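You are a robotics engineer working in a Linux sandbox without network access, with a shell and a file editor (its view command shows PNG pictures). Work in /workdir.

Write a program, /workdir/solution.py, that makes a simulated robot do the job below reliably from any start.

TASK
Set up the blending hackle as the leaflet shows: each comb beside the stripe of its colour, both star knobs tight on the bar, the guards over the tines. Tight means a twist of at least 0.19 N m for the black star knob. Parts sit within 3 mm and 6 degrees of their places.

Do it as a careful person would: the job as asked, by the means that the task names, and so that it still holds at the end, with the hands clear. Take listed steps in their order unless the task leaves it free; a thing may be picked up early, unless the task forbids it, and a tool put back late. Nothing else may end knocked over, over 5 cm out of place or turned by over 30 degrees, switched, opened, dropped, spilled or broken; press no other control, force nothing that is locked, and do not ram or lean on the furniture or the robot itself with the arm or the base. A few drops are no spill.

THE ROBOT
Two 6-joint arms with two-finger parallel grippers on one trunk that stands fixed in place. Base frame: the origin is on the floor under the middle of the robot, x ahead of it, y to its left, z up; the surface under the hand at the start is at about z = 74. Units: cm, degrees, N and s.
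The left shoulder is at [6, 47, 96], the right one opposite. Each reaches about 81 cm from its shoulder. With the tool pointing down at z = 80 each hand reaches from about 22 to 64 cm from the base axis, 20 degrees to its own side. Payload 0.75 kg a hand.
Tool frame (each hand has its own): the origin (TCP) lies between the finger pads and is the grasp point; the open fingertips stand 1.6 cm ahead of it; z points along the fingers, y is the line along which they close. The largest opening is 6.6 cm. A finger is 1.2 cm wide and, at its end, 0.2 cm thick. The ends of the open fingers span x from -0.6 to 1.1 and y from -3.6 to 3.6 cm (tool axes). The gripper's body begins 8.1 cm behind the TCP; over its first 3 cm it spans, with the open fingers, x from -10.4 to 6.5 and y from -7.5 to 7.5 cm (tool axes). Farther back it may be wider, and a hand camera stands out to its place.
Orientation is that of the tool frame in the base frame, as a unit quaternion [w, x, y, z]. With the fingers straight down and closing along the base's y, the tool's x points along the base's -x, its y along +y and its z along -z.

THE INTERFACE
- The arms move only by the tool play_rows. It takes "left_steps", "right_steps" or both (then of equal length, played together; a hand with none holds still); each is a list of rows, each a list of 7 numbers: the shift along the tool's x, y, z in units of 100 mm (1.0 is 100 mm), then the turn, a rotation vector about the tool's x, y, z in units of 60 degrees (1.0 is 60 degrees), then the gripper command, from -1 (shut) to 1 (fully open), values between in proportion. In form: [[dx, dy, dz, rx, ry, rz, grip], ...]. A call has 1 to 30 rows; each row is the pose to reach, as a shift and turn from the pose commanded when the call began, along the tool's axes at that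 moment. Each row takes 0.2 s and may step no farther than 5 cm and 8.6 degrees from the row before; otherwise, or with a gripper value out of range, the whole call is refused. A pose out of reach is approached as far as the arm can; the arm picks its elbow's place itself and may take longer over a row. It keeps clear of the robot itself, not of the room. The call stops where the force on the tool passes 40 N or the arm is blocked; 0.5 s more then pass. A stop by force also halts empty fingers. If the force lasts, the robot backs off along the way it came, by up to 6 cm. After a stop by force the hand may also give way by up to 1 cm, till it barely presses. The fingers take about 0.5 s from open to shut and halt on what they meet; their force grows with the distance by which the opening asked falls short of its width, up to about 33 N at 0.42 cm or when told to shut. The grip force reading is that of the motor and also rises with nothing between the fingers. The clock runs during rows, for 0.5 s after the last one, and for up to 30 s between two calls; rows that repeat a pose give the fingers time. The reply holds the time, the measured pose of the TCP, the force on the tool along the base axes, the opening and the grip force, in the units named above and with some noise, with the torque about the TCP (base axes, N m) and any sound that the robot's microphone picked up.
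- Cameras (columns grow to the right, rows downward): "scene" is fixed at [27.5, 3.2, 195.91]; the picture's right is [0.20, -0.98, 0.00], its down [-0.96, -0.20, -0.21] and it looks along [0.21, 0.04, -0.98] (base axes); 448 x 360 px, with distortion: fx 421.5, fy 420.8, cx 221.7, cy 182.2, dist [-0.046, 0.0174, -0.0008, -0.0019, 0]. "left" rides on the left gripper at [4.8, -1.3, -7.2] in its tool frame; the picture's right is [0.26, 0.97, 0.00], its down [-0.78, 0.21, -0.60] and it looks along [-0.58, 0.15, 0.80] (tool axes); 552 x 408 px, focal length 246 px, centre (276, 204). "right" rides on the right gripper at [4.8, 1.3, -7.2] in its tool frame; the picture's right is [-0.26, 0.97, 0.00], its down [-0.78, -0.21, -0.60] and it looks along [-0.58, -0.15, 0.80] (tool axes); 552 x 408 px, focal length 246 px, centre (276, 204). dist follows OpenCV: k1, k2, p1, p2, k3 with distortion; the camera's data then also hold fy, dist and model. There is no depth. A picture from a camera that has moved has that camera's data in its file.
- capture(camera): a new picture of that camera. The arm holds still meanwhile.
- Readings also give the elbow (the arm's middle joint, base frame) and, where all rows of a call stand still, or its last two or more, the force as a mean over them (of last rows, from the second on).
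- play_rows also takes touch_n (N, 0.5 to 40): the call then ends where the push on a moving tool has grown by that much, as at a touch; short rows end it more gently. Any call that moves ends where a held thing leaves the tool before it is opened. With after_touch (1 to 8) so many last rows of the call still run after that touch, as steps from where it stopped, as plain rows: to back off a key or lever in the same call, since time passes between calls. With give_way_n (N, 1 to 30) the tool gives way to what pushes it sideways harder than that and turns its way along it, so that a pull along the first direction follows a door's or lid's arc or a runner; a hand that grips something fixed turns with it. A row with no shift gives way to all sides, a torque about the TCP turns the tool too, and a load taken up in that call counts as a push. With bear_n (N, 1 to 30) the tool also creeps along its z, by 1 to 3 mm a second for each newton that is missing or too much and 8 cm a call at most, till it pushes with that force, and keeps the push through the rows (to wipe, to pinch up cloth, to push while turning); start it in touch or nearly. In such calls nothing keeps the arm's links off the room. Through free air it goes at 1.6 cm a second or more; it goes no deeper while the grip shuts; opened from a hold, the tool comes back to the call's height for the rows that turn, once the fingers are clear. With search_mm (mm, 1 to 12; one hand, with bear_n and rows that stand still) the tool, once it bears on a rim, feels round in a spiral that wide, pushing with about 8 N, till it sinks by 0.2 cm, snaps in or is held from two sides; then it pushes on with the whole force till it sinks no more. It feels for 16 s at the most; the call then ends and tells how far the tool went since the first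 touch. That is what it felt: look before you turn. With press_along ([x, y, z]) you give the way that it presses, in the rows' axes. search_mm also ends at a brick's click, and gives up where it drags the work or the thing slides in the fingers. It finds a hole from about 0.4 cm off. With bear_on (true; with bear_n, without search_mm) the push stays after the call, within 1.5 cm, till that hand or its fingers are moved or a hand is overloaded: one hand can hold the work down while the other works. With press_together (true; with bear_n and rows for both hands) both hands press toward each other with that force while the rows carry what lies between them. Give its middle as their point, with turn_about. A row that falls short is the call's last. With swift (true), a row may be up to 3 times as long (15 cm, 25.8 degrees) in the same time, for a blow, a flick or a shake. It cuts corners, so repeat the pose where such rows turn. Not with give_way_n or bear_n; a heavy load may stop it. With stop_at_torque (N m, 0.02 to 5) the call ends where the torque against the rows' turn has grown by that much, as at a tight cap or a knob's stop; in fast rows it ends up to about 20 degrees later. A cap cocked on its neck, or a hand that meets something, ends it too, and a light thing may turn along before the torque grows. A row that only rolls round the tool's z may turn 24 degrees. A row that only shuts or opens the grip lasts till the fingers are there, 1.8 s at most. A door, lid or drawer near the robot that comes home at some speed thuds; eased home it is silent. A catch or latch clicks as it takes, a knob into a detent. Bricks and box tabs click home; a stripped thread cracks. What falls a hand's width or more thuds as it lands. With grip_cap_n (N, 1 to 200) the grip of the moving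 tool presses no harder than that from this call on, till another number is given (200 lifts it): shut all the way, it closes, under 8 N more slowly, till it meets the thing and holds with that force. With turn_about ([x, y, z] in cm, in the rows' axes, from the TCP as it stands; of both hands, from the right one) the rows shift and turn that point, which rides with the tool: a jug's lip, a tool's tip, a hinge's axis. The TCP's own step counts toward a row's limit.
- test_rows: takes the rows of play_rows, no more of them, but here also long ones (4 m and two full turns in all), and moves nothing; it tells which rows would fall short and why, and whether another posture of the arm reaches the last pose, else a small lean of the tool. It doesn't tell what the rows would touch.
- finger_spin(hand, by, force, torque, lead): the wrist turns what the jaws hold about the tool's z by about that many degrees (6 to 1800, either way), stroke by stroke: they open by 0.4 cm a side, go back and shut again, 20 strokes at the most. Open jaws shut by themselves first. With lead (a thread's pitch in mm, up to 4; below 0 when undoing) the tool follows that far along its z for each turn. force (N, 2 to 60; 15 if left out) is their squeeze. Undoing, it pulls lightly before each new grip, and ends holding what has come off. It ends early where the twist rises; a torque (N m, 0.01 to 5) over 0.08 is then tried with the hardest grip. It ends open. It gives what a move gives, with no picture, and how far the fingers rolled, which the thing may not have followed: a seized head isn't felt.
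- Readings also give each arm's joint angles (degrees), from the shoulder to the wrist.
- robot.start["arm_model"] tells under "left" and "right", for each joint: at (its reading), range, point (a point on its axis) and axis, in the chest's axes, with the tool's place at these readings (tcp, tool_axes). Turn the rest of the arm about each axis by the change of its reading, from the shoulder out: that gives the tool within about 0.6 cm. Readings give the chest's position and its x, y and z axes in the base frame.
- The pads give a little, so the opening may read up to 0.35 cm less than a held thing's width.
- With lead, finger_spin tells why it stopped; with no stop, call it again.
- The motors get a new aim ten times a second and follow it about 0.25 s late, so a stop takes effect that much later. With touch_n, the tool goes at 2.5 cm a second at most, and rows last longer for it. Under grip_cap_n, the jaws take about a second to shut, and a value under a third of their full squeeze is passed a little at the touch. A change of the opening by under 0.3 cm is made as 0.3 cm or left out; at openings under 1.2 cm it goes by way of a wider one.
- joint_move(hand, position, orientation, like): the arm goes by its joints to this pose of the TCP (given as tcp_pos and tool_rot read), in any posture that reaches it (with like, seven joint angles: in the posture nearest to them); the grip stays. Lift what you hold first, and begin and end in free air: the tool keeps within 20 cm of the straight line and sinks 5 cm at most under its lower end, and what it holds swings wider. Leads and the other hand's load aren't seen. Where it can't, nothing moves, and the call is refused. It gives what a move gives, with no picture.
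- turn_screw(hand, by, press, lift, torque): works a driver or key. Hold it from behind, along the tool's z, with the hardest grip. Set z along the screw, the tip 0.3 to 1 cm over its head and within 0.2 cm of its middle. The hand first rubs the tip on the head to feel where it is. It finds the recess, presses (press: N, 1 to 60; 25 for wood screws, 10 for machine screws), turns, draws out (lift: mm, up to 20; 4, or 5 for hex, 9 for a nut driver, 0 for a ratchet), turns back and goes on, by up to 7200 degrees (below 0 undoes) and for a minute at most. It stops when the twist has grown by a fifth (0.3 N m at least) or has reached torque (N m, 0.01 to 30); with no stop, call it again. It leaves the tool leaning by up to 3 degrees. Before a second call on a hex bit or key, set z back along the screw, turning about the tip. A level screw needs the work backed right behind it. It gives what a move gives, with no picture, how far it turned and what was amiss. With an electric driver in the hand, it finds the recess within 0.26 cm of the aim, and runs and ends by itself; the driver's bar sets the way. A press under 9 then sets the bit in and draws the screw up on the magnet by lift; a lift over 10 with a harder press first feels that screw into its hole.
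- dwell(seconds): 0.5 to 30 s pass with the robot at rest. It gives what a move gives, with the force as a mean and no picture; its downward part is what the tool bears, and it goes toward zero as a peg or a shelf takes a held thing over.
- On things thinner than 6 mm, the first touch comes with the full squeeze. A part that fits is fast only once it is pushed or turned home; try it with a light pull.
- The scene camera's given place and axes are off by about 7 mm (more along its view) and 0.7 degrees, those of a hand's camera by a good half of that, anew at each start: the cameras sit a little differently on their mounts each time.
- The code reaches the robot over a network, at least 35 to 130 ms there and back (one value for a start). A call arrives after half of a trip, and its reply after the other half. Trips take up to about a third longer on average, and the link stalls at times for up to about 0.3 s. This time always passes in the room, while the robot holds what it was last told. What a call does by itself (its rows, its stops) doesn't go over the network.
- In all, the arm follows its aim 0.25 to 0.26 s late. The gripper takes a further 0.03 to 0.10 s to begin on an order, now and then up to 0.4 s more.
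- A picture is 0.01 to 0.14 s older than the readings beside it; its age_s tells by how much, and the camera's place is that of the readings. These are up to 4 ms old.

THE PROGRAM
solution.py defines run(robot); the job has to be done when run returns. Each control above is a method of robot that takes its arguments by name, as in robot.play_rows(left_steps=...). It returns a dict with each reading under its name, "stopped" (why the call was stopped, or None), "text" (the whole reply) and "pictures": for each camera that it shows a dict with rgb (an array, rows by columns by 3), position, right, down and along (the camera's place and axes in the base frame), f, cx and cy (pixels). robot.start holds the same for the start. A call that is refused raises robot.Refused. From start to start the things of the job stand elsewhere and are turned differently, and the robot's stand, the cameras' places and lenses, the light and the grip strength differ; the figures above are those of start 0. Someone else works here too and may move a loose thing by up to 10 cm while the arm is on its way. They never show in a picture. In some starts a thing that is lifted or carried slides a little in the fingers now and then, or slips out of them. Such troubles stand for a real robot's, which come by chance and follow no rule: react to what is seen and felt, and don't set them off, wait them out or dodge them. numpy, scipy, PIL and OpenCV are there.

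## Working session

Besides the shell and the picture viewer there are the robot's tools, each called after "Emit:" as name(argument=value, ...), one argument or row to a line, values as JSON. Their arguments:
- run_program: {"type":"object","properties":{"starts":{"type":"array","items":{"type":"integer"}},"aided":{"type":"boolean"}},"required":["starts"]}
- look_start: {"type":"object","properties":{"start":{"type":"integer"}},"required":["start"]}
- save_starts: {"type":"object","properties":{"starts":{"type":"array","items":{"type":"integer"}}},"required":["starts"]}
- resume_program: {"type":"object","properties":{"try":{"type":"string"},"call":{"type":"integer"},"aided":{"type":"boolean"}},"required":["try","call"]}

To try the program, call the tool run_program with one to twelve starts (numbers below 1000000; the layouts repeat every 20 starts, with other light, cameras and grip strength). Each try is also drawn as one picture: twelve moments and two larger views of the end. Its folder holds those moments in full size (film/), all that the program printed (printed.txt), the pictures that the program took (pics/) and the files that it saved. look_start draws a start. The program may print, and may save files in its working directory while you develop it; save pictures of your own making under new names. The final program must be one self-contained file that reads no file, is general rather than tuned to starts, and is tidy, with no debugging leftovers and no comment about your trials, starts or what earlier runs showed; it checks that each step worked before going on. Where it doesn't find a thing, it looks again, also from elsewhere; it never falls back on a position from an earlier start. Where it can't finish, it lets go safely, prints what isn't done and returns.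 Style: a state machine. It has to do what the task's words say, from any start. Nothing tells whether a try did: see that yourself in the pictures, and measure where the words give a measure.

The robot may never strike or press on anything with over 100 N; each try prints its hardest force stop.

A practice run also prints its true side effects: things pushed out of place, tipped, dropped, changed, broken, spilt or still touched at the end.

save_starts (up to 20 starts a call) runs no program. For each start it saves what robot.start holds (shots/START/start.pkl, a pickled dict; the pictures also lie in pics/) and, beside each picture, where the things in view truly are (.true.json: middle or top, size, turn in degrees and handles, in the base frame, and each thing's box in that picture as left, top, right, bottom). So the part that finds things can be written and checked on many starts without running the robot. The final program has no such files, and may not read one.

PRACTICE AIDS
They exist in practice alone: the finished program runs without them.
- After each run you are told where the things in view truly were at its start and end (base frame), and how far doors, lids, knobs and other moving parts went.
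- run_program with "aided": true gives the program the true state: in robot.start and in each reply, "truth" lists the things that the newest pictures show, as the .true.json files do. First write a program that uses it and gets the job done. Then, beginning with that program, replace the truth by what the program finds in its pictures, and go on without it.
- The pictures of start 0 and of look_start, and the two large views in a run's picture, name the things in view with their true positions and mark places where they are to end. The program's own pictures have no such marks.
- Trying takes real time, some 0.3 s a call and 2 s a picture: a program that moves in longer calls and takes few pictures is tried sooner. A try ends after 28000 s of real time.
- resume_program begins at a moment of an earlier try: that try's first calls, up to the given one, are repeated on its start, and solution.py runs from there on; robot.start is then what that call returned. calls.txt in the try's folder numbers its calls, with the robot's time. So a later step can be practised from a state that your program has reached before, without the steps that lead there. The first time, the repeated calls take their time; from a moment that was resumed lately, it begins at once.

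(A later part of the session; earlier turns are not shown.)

```bash
cd /workdir && ls && wc -l src/* && cat build.sh && cat src/40_parts.py
```

```text
__pycache__
build.sh
dev
pics
runs
shots
solution.py
src
src_v1
src_v2
src_v3
src_v4
src_v5
src_v6
src_v6b
src_v7
start0
tmp
   131 src/10_geometry.py
   295 src/20_vision.py
   402 src/30_arm.py
   438 src/40_parts.py
   194 src/50_room.py
    92 src/60_tow.py
   426 src/70_hands.py
   458 src/90_job.py
  2436 total
#!/bin/bash
# build.sh final | dev [python lines put before the hooks]
cd /workdir
case "$1" in
 final) cat src/[0-9]*.py > solution.py;;
 dev) { cat src/[0-9]*.py; echo; echo "$2"; cat dev/hooks.py; } > solution.py;;
esac
python -m py_compile solution.py


# ------------------------------------------------------------------ the parts

RED_CHANNEL, GREEN_CHANNEL = np.array([1.0, 0, 0]), np.array([0, 1.0, 0])
WARM = np.array([1.0, 0, -1.0])

# The block's frame: origin in the middle of its top, x along it, the blue stripe towards +y.
BLOCK_TOP, BLOCK_LENGTH, BLOCK_WIDTH = 77.6, 29.0, 9.6
POCKET_X, POCKET_Y, POCKET_DEPTH = (-6.75, -2.25, 2.25, 6.75), 1.7, 1.2
STUD_X, STUD_TOP, STRIPE_Y = 12.2, 2.1, 3.76
BLOCK_ROWS = [(0, 0, BLOCK_LENGTH, BLOCK_WIDTH, RED_CHANNEL, 1), (0, STRIPE_Y, 17.56, 0.88, RED_CHANNEL, -1),
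              (0, -STRIPE_Y, 17.56, 0.88, GREEN_CHANNEL, -1),
              *[(x, POCKET_Y, 4.1, 1.91, RED_CHANNEL, -1) for x in POCKET_X],
              *[(x, -POCKET_Y, 4.1, 1.91, GREEN_CHANNEL, -1) for x in POCKET_X]]
STRIPES = {"blue": box(17.56, 0.88, -0.01, 0.01, y=STRIPE_Y), "red": box(17.56, 0.88, -0.01, 0.01, y=-STRIPE_Y)}
WOOD = box(BLOCK_LENGTH, BLOCK_WIDTH, -2.65, 0)
TRAY_TOP, TRAY_FLOOR, TRAY_SIZE, TRAY_RIM = 75.3, 74.6, np.array([33.9, 26.0]), 0.52


def block_model(eye):
    sides = outline_rows([WOOD], eye, WARM)
    return np.vstack([sides[sides[:, 2] < -0.1], *(rectangle_rows(x, y, 0, length, width, colour, eye, sign)
                                                   for x, y, length, width, colour, sign in BLOCK_ROWS)])


def tray_model(eye):
    (length, width), rim = TRAY_SIZE, TRAY_RIM
    outer = outline_rows([box(length, width, TABLE - TRAY_TOP, 0)], eye, WARM)
    rows = [outer]
    for axis, side in itertools.product((0, 1), (1, -1)):
        inward, half = -side * np.eye(3)[axis], np.r_[TRAY_SIZE / 2 - rim, 0]
        middle, along = -inward * half, np.eye(3)[1 - axis] * half
        middle[2] = TRAY_FLOOR - TRAY_TOP if inward @ (eye - middle) > 0 else 0
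        rows.append(edge_rows(middle - along, middle + along, inward, WARM, eye))
    return np.vstack(rows)


def search_block(views):
    plan = Plan((16, -36), (78, 32), 0.4)
    top = [(0, 0, BLOCK_LENGTH, BLOCK_WIDTH, 1.0), (0, STRIPE_Y, 18, 0.9, -1), (0, -STRIPE_Y, 18, 0.9, -1)]
    around = [(0, 0, BLOCK_LENGTH + 6, BLOCK_WIDTH + 6, 1.0), (0, 0, BLOCK_LENGTH, BLOCK_WIDTH, -1.0)]
    layers = [(plan.layer(views, "wood", BLOCK_TOP), top), (plan.layer(views, "table", BLOCK_TOP), around),
              (plan.layer(views, "blue", BLOCK_TOP), [(0, STRIPE_Y, 18, 0.9, 4)]),
              (plan.layer(views, "red", BLOCK_TOP), [(0, -STRIPE_Y, 18, 0.9, 4)])]
    return [flat(x, y, BLOCK_TOP, yaw) for _, x, y, yaw in plan.search(layers, np.arange(-180, 180, 4), 3)]


def with_blue_left(view, block):
    """The block's pose, turned round if its bluer stripe lies on the wrong side."""
    warmth = []
    for y in (STRIPE_Y, -STRIPE_Y):
        points = apply(block, np.linspace((-8, y, 0), (8, y, 0), 33))
        colours = view.sample(view.rgb, view.project(points))[view.shows(points)] + 8
        warmth.append(np.log(colours[:, 0] / colours[:, 2]).mean() if len(colours) else 0.4)
    return block if warmth[0] < warmth[1] else block @ turn(z=180)


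def search_tray(views, side):
    plan = Plan((15, side * 35 - 35), (85, side * 35 + 35), 0.4)
    length, width = TRAY_SIZE
    rim = [(0, 0, length + 0.6, width + 0.6, 2), (0, 0, length - 1.8, width - 1.8, -2)]
    inner = [(0, 0, length - 2, width - 2, 1), (0, 0, length - 7, width - 7, -1)]
    outer = [(0, 0, length + 6, width + 6, 1), (0, 0, length + 1, width + 1, -1)]
    layers = [(plan.layer(views, shade, TRAY_TOP), shape) for shade, shape in
              (("wood", rim), ("grey", inner), ("table", outer))]
    score, x, y, yaw = plan.search(layers, np.arange(-24, 25, 2))[0]
    return score, flat(x, y, TRAY_TOP, yaw)


# A comb's frame: origin between the tines where the fingertips take it, x along the row of tines.
COMB_GRIP, COMB_HEIGHT = 6.7, 9.2
COMB_COLOURS = {"blue": np.array([0.5, -1.5, 1.0]), "red": np.array([0.8, -1.6, 0.8])}
TIPPED = [shift(z=0.45 - COMB_GRIP) @ turn(y=angle) @ shift(z=COMB_GRIP) for angle in (13, -13)]  # one end on a rim
COMB_CORE = [box(3.76, 1.56, 0.12 - COMB_GRIP, 1.1 - COMB_GRIP), box(3.76, 0.66, 1.09 - COMB_GRIP, 3.1 - COMB_GRIP)]
COMB_SUNK = [box(3.8, 1.6, 1.1 - COMB_GRIP, 1.15 - COMB_GRIP), box(3.82, 0.62, 1.14 - COMB_GRIP, 3.2 - COMB_GRIP)]
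COMB_BODIES = [box(4.05, 0.95, 1.2 - COMB_GRIP, 3.25 - COMB_GRIP), box(4.05, 1.85, -COMB_GRIP, 1.25 - COMB_GRIP),
               box(3.7, 0.32, 3.25 - COMB_GRIP, COMB_HEIGHT - COMB_GRIP)]


def comb_model(colour, core=COMB_CORE):
    def model(eye):
        rows = outline_rows(core, eye, COMB_COLOURS[colour], rounding=0.12, spacing=0.007)
        enter, leave = COMB_BODIES[2].pierce(eye, rows[:, :3])
        return rows[enter > leave]
    return model


def comb_search(colour):
    def search(views, low, high):
        plan = Plan(low, high, 0.2)
        layer = plan.layer(views, colour, TRAY_FLOOR + 0.3, TRAY_FLOOR + 1.4, TRAY_FLOOR + 2.5, unseen=-1)
        shape = [(0, 0, 4, 0.9, 1.0), (0, 0, 4.8, 2.2, -0.15)]
        return [flat(x, y, TRAY_FLOOR + COMB_GRIP, yaw)
                for score, x, y, yaw in plan.search([(layer, shape)], np.arange(0, 180, 10), 6, (3, 2)) if score > -0.3]
    return search


# The frames of the bar, a guard and a knob: origin in the middle of the top, x along the part or through a lobe.
BAR_LENGTH, BAR_WIDTH, BAR_HEIGHT = 27.2, 2.3, 1.2
GUARD_LENGTH, GUARD_WIDTH, GUARD_HEIGHT = 19.2, 1.6, 2.6
GUARD_SLOT = (17.4, 0.58)
GUARD_ROOF, GUARD_WEIGHT = 0.7, 1.7  # how far under its top the slot ends, and its weight acts
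KNOB_RADIUS, KNOB_HEIGHT = 1.343, 1.8
BAR_BODIES, BAR_CORE = [box(BAR_LENGTH, BAR_WIDTH, -BAR_HEIGHT, 0)], [box(27.14, 2.24, -1.15, 0)]
GUARD_BODIES = [box(GUARD_LENGTH, GUARD_WIDTH, -GUARD_HEIGHT, 0)]
SIDEWAYS_BODIES = [box(GUARD_LENGTH, GUARD_HEIGHT, -GUARD_WIDTH, 0)]
KNOB_BODIES = [Convex(np.vstack([ring(KNOB_RADIUS, z, 6, phase) for z in (-1.09, -0.08) for phase in (6.2, -6.2)]
                                + [ring(1.23, 0, 12, 15)])), prism(0.68, -KNOB_HEIGHT, -1.08, 12)]


def bar_model(eye):
    holes = [circle_rows(x, 0.39, GREY, eye, False) for x in (STUD_X, -STUD_X)]
    return np.vstack([outline_rows(BAR_CORE, eye, GREY, False), crease_rows(BAR_CORE, eye, GREY), *holes])


def guard_model(eye, bodies=GUARD_BODIES):
    return np.vstack([outline_rows(bodies, eye, GREY, False), crease_rows(bodies, eye, GREY)])


def sideways_model(eye):
    return guard_model(eye, SIDEWAYS_BODIES)


def upturned_model(eye):
    return np.vstack([guard_model(eye), rectangle_rows(0, 0, 0, *GUARD_SLOT, GREY, eye, -1)])


def hanging_guard_model(eye):
    """The lower edges are easily mistaken for others, and are left out. The ends, which show the roll, count twice."""
    rows = guard_model(eye)
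    ends = np.abs(rows[:, 0]) > GUARD_LENGTH / 2 - 0.01
    return np.vstack([rows[ends], rows[ends | (rows[:, 2] > -0.01)]])


def knob_model(eye):
    rows = [outline_rows(KNOB_BODIES, eye, -GREY, spacing=0.007)]
    if unit(eye)[2] > 0.2:
        rows.append(circle_rows(0, 0.338, -GREY, eye))
    return np.vstack(rows)


def disc(radius):
    return cv2.getStructuringElement(cv2.MORPH_ELLIPSE, (2 * int(radius) + 1,) * 2)


def search_bar(views, low, high):
    plan = Plan(low, high, 0.3)
    light, wood, table = (plan.layer(views, shade, TABLE + 2) for shade in ("light", "wood", "table"))
    ridge = np.sqrt(cv2.morphologyEx(light, cv2.MORPH_TOPHAT, disc(2.4 / plan.cell))) - np.maximum(wood, table) / 2
    strip = [(0, 0, BAR_LENGTH, BAR_WIDTH, 1.3), (0, 0, BAR_LENGTH + 4, BAR_WIDTH + 1.5, -0.3)]
    return [flat(x, y, TABLE + 2, yaw) for _, x, y, yaw in plan.search([(ridge, strip)], np.arange(0, 180, 3), 5)]


def search_guards(views, low, high):
    plan = Plan(low, high, 0.25)
    wood = plan.layer(views, "wood", TRAY_TOP + 0.6, TRAY_TOP + 1.5, unseen=-1)
    light = plan.layer(views, "light", TRAY_TOP + 2, unseen=-1)
    ridge = np.sqrt(cv2.morphologyEx(light, cv2.MORPH_TOPHAT, disc(2 / plan.cell))) + 0.3 * wood
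    strip = [(0, 0, GUARD_LENGTH, GUARD_WIDTH, 2), (0, 0, GUARD_LENGTH + 3, GUARD_WIDTH + 1.8, -0.8)]
    return [flat(x, y, TRAY_TOP + GUARD_HEIGHT, yaw)
            for _, x, y, yaw in plan.search([(ridge, strip)], np.arange(0, 180, 3), 6, (9, 2))]


def search_knobs(views, low, high):
    """Spots from which it gets lighter in all directions."""
    plan, spots = Plan(low, high, 0.2), 0
    for view in views:
        light = np.log(cv2.GaussianBlur(plan.layer([view], "light", TRAY_FLOOR + 1.3), (0, 0), 1) + 1.4)
        light[plan.layer([view], "free", TRAY_FLOOR + 1.3) < 0.5] = np.nan
        rises = [np.subtract(*(ndimage.shift(light, radius * way, order=0, cval=np.nan) for radius in (1.9, 0.9)))
                 for way in ring(1 / plan.cell, 0, 12)[:, :2]]
        near = 1 / (1 + (np.linalg.norm(plan.grid - view.eye[:2], axis=2) / 30) ** 4)
        spots = spots + near * np.maximum(np.clip(np.nan_to_num(rises) / 0.2, -1, 1).mean(0), 0) ** 3
    return [flat(x, y, TRAY_FLOOR + KNOB_HEIGHT, 0)
            for score, x, y, _ in plan.search([(spots, [(0, 0, 0.6, 0.6, 1)])], [0], 4) if score > 0.35]


def search_border(views, low, high, axis):
    """Where the table begins, going along a base axis."""
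    plan = Plan(low, high, 0.25)
    table = np.sum([np.clip(plan.layer([view], "table", TABLE), -0.3, 1) for view in views], (0, 2 - axis))
    rise = np.convolve(table, np.repeat([1, -1], 8), "same")
    return low[axis] + plan.cell * (7.5 + rise[8:-8].argmax())


def level(pose):
    return flat(*pose[:3, 3], yaw_of(pose))


def toppled(pose):
    return tilt_of(pose) > 25


class Kind:
    """A sort of thing: its shape, how it is found and fitted in pictures, and how the fingers take it.

    variants are other first guesses for a fit; width is what the shut fingers read on it, depth how far
    under its origin their lowest corners go, and play how much it shifts in them as they shut."""

    symmetry = 180  # the turn about its upright that leaves it the same
    turns = (0, 180)  # the turns about its upright from which the fingers take it
    spare = 1.4  # how much wider than it the fingers open to let go
    falls = ()  # the turns that take it from upright to the ways in which it lies once it has toppled
    sure_far = sure_near = 0.55  # the share of its edges that has to be found, in a survey and from before it

    def __init__(self, name, colour, bodies, model, search=None, variants=(), width=0.0, depth=0.0, play=()):
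        self.name, self.colour, self.bodies, self.model, self.search = name, colour, bodies, model, search
        self.variants, self.width, self.depth, self.play = [np.eye(4), *variants], width, depth, play
        self.seated_model, self.forms = model, [self]
        self.skin = np.vstack([np.linspace(a, b, int(np.linalg.norm(b - a) / 0.7) + 2)
                               for body in bodies for a, b, _, _ in body.edges])
        self.size, self.height = np.ptp(self.skin, axis=0), -self.skin[:, 2].min()
        self.middle = bodies[0].corners.mean(0)
        self.opening, self.release = width + 1.4, width + self.spare

    def fills(self, width):
        """Whether shut fingers that read this width may have it between them."""
        return max(self.width - 0.35, 0.05) < width < self.width + 0.35

    def bottom(self, pose):
        return apply(pose, self.skin)[:, 2].min()

    def lying(self, pose, fall):
        """Its pose on the same spot of the same ground, turned from upright by the fall."""
        result = shift(*apply(pose, self.middle)) @ fall @ shift(*-self.middle)
        return shift(z=self.bottom(pose) - self.bottom(result)) @ result

    def grasps(self, lean, x=0.0, depth=None):
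        """Tool poses in the thing's frame."""
        z = 0.55 * np.sin(np.radians(lean)) - (depth or self.depth)
        return [turn(z=angle) @ hand_pose((x, 0, z), 0, lean) for angle in self.turns]

    def righting_grasps(self, pose):
        """For a toppled thing: tool poses in its frame that close along the axis about which it fell."""
        upward, tilt = np.degrees(np.arctan2(pose[2, 1], pose[2, 0])), tilt_of(pose)
        return [shift(*self.middle) @ turn(z=upward) @ turn(y=tilt - lean) @ hand_pose((0, 0, -0.4), heading)
                for heading, most in ((0, LEANS[1]), (180, -LEANS[0])) for lean in np.linspace(0, min(most, tilt), 5)]

    def squared(self, hold):
        """A pose in the tool's frame after the flat pads have shut on the thing and set it straight."""
        tips = TIPS[:3, 3]
        pinched = apply(inverse(hold), tips) * [1, 0, 1] if self.symmetry == 180 else self.middle
        up = unit(hold[:3, 2] * [1, 0, 1])
        along = unit(np.cross(hold[:3, 1] * (1 if self.symmetry < 180 else [0, 1, 0]), up))
        result = frame(np.c_[along, np.cross(up, along), up], apply(hold, pinched) * [1, 0, 1])
        return result @ shift(*-pinched)

    def tint(self, view, pose, screens=()):
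        """From -1 to 1: how well the picture has this kind's colour where the pose puts it."""
        inside = view.cover([(pose, self.bodies[:1])]) & (view.shade("free") > 0) & ~view.cover(screens)
        return view.shade(self.colour)[inside].mean() if inside.any() else -0.5

    def fit(self, view, guess, reaches, screens=(), variants=None):
        """Fits a loose thing of this kind near the guess. Edges round another colour don't count."""
        sigma = [1.5, 1.5, 0.7, 3, 3, min(20, 120 / self.size[0])]
        guesses = [guess @ variant for variant in self.variants[:variants]]
        fit = best_fit([view], self.model, guesses, sigma, reaches, screens, 0.9)
        if self.tint(view, fit.pose, screens) < -0.7:
            fit.share = 0.0
        fit.kind = self
        return fit

    def reconsider(self, view, fit, guess, screens):
        """The fit, or a better one if the thing has fallen over."""
        return fit

    def vantages(self, place, arm):
        """Poses from which the hand may look at it in this place, each with its merit."""
        foot, heading = apply(place, self.middle), yaw_of(arm.pose @ DOWN)
        return [(flat(*foot, heading + swing) @ hand_pose((-back, side, 0), 0, 10), 1 - abs(swing) / 200)
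                for swing, back, side in itertools.product((0, 40, -40, 80, -80), (3, 10), (-7, 0, 7))]

    def fit_seated(self, view, place, screens):
        return fit_pose([view], self.seated_model, place, [0.05, 0.05, 0.05, 0.3, 0.3, 0.5], (3, 2, 1.5), screens)


class KnobKind(Kind):
    symmetry, turns = 60, range(0, 360, 15)
    falls = [turn(z=bearing) @ turn(y=tilt) @ turn(z=bearing) for tilt in (47, 90) for bearing in range(0, 360, 30)]
    falls += [turn(y=180)]

    def reconsider(self, view, fit, guess, screens):
        near, falls = fit.pose if fit.share > 0.3 else guess, [np.eye(4), *self.falls] * (fit.share < 0.85)
        return max([fit, *(self.fit(view, self.lying(near, fall), WIDE, screens, 2) for fall in falls)], key=Fit.worth)

    def fit_seated(self, view, place, screens):
        """It may be turned any way, and be anywhere on its thread."""
        guesses = [place @ shift(z=z) @ turn(z=angle) for z in (0, 0.4, -0.4) for angle in (0, 20, 40)]
        return best_fit([view], self.model, guesses, [0.1, 0.1, 0.2, 1, 1, 20], NEAR, screens, 0.75)


class GuardForm(Kind):
    """A guard with one of its faces up: its top or, after a fall, its slot or a side. Its frame is on that face."""

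    spare, sure_far, sure_near = 0.8, 0.9, 0.78
    # How high over the table its two ends may lie.
    SLOPES = [(1, 1), (2.4, 2.4), (1, 4), (4, 1), (4.5, 4.5), (1, 7), (7, 1), (12, 12)]

    def __init__(self, name, bodies, model, width, depth):
        play = (0.3, 0.05, 0.3, 0.5, 3, 1.5)
        super().__init__(name, "wood", bodies, model, search_guards, LENGTHWISE, width, depth, play)
        face = [np.linspace((-9, y, 0), (9, y, 0), 25) for y in (0.2 * self.size[1], -0.2 * self.size[1])]
        self.skin = np.vstack([self.skin, *face])
        self.opening = min(self.opening, 3.6)

    def rolled(self, angle, form):
        """The frame of another form, turned by this angle about its length, in its own frame."""
        return shift(*self.middle) @ turn(x=angle) @ shift(*-form.middle)

    def along(self, view, pose, heights):
        """Its pose with the ends at these heights, on the line that the given pose has in the picture."""
        a, b = (view.on_level(view.project(apply(pose, [x, 0, -1])), TABLE + z) for x, z in zip((-9, 9), heights))
        x, y, z = unit(b - a)
        yaw, slope = np.degrees([np.arctan2(y, x), np.arcsin(z)])
        return flat(*(a + b) / 2, yaw) @ turn(y=-slope) @ shift(*-self.middle)

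    @staticmethod
    def fit_fallen(view, guess, screens=()):
        """The best fit of any form, at any slope, along the line that the guess has in the picture."""
        best = Fit(guess, 0, 0, None)
        for roll in (0, 25, -25):
            for heights, form in itertools.product(GuardForm.SLOPES, GUARD.forms):
                fit = form.fit(view, form.along(view, guess, heights) @ form.rolled(roll, form), WIDEST, screens)
                if fit.worth() > best.worth() and form.bottom(fit.pose) > TABLE - 1.2:
                    best = fit
            if not 0.65 < best.share < 0.92:
                break
        return best

    def reconsider(self, view, fit, guess, screens):
        """If it has a narrow face up, that is either its top or its slot."""
        if fit.share < 0.9:
            fallen = self.fit_fallen(view, fit.pose if fit.share > 0.5 else guess, screens)
            fit = fallen if fallen.worth() > 1.15 * fit.worth() else fit
        if fit.kind is not SIDEWAYS:
            fit.kind = UPTURNED if self.slot_shows(view, fit.pose, screens) else GUARD
        return fit

    @staticmethod
    def slot_shows(view, pose, screens):
        """Whether its upper face is much darker along the middle than at the sides."""
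        lines = [apply(pose, np.linspace((-8, y, 0), (8, y, 0), 33)) for y in (0, 0.12, -0.12, 0.55, -0.55)]
        shown = np.all([view.shows(line, screens) for line in lines], 0)
        light = np.array([view.sample(view.rgb, view.project(line))[shown] @ GREY + 1 for line in lines])
        return shown.any() and np.median(light[:3].min(0) / light[3:].min(0)) < 0.75


class GuardKind(GuardForm):
    """The upright guard. It hangs on the tips of the tines, and rolls till its weight is under them."""

    def __init__(self):
        super().__init__("guard", GUARD_BODIES, guard_model, 1.5, 1.9)
        self.seated_model = hanging_guard_model

    @staticmethod
    def facing(pose, arm):
        """The same pose with its x pointing away from the arm's shoulder."""
        return pose @ turn(z=180 * (apply(inverse(pose), arm.shoulder)[0] > 0))

    @staticmethod
    def plumb(pose):
        """Where it would hang level on the tines that it hangs on in this pose."""
        return level(pose @ shift(z=-GUARD_WEIGHT)) @ shift(z=GUARD_WEIGHT)

    def vantages(self, place, arm):
        return [(self.facing(place, arm) @ hand_pose((-back, side, 0), 0, 12), 1 / (back - 10 + abs(side)))
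                for back, side in itertools.product((11, 14), (0, 6.5, -6.5))]

    def fit_seated(self, view, place, screens):
        """Bare tines and the things under them have some of the same edges, so most have to be found."""
        guesses = [place @ shift(z=-GUARD_WEIGHT) @ turn(x=roll) @ shift(z=GUARD_WEIGHT)
                   for roll in (0, 5, -5, 10, -10)]
        fit = best_fit([view], self.seated_model, guesses, [0.3, 0.3, 0.05, 5, 0.5, 1], WIDE[1:], screens, 1)
        fit.share *= fit.share > 0.7
        return fit

    def follow(self, view, pose, screens):
        """Its pose as a view from right over it has it. Such a view shows where its top is, but not its roll."""
        guesses = [pose @ shift(y=y) for y in (0, 0.25, -0.25)]
        fit = best_fit([view], self.seated_model, guesses, [0.1, 0.4, 0.15, 0.05, 0.3, 1], WIDE[1:], screens, 1)
        if fit.share < 0.45:
            raise Trouble("the guard is not where it was")
        return fit.pose


class CombKind(Kind):
    def __init__(self, colour):
        super().__init__(colour + " comb", colour, COMB_BODIES, comb_model(colour), comb_search(colour),
                         [turn(z=25), turn(z=-25), *TIPPED], 0.17, 0.2, (0.12, 0.07, 0.12, 0.7, 1.5, 1))
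        self.seated_model = comb_model(colour, COMB_SUNK)

    def fit_seated(self, view, place, screens):
        """An empty pocket has much the same edges, so the colour counts too."""
        fit = super().fit_seated(view, place, screens)
        fit.share *= self.tint(view, fit.pose, screens) > -0.4
        return fit


BLOCK = Kind("block", "wood", [box(BLOCK_LENGTH, BLOCK_WIDTH, TABLE - BLOCK_TOP, -0.02)], block_model)
TRAY = Kind("tray", "grey", [box(*TRAY_SIZE, TABLE - TRAY_TOP, 0)], tray_model)
BLUE_COMB, RED_COMB = CombKind("blue"), CombKind("red")
LENGTHWISE = [shift(x) for x in (0.8, -0.8, 2.2, -2.2)]
BAR = Kind("bar", "grey", BAR_BODIES, bar_model, search_bar, LENGTHWISE, 2.26, 1.25, (0.3, 0.5, 0.5, 2, 3, 3))
GUARD = GuardKind()
UPTURNED = GuardForm("upturned guard", GUARD_BODIES, upturned_model, 1.5, 1.9)
SIDEWAYS = GuardForm("guard on its side", SIDEWAYS_BODIES, sideways_model, 2.5, 1.4)
GUARD.forms = UPTURNED.forms = SIDEWAYS.forms = [GUARD, UPTURNED, SIDEWAYS]
KNOB = KnobKind("knob", "black", KNOB_BODIES, knob_model, search_knobs,
                [turn(z=20), turn(z=40), *(turn(z=72 * k) @ shift(x=0.8) for k in range(5))], 2.5, 1.6,
                (0.3, 0.3, 0.15, 3, 3, 15))

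# Where the parts belong, in the block's frame and in the leaflet's order.
TINE_TOP = COMB_HEIGHT - POCKET_DEPTH
SEATS = {BLUE_COMB: [shift(x, POCKET_Y, COMB_GRIP - POCKET_DEPTH) for x in POCKET_X],
         RED_COMB: [shift(x, -POCKET_Y, COMB_GRIP - POCKET_DEPTH) for x in POCKET_X],
         BAR: [shift(z=BAR_HEIGHT)],
         KNOB: [shift(x, 0, BAR_HEIGHT + KNOB_HEIGHT) for x in (STUD_X, -STUD_X)],
         GUARD: [shift(0, y, TINE_TOP + GUARD_ROOF) for y in (POCKET_Y, -POCKET_Y)]}


class Part:
    """A part with its pose: in the base frame while it is loose, in the block's frame once it is fitted."""

    def __init__(self, kind, pose):
        self.kind, self.pose = kind, pose
        self.tries = 0  # how often a guard was adjusted
        self.leads = {1: -0.04, -1: -0.04}  # how far past its place it is best pushed, to either side

    def overlaps(self, other):
        """Whether two sightings are of the same part. Long parts may lie across each other."""
        middle = apply(inverse(other.pose) @ self.pose, [self.kind.skin.mean(0)])
        across = self.kind.size[0] > 10 and abs(self.pose[:3, 0] @ other.pose[:3, 0]) < 0.9
        return not across and any(body.distance(middle)[0] < 0.8 for body in other.kind.bodies)

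    def on_block(self):
        """Whether a loose part rests as high as it only can on the block."""
        return self.kind.bottom(self.pose) > BLOCK_TOP - POCKET_DEPTH - 0.3
```

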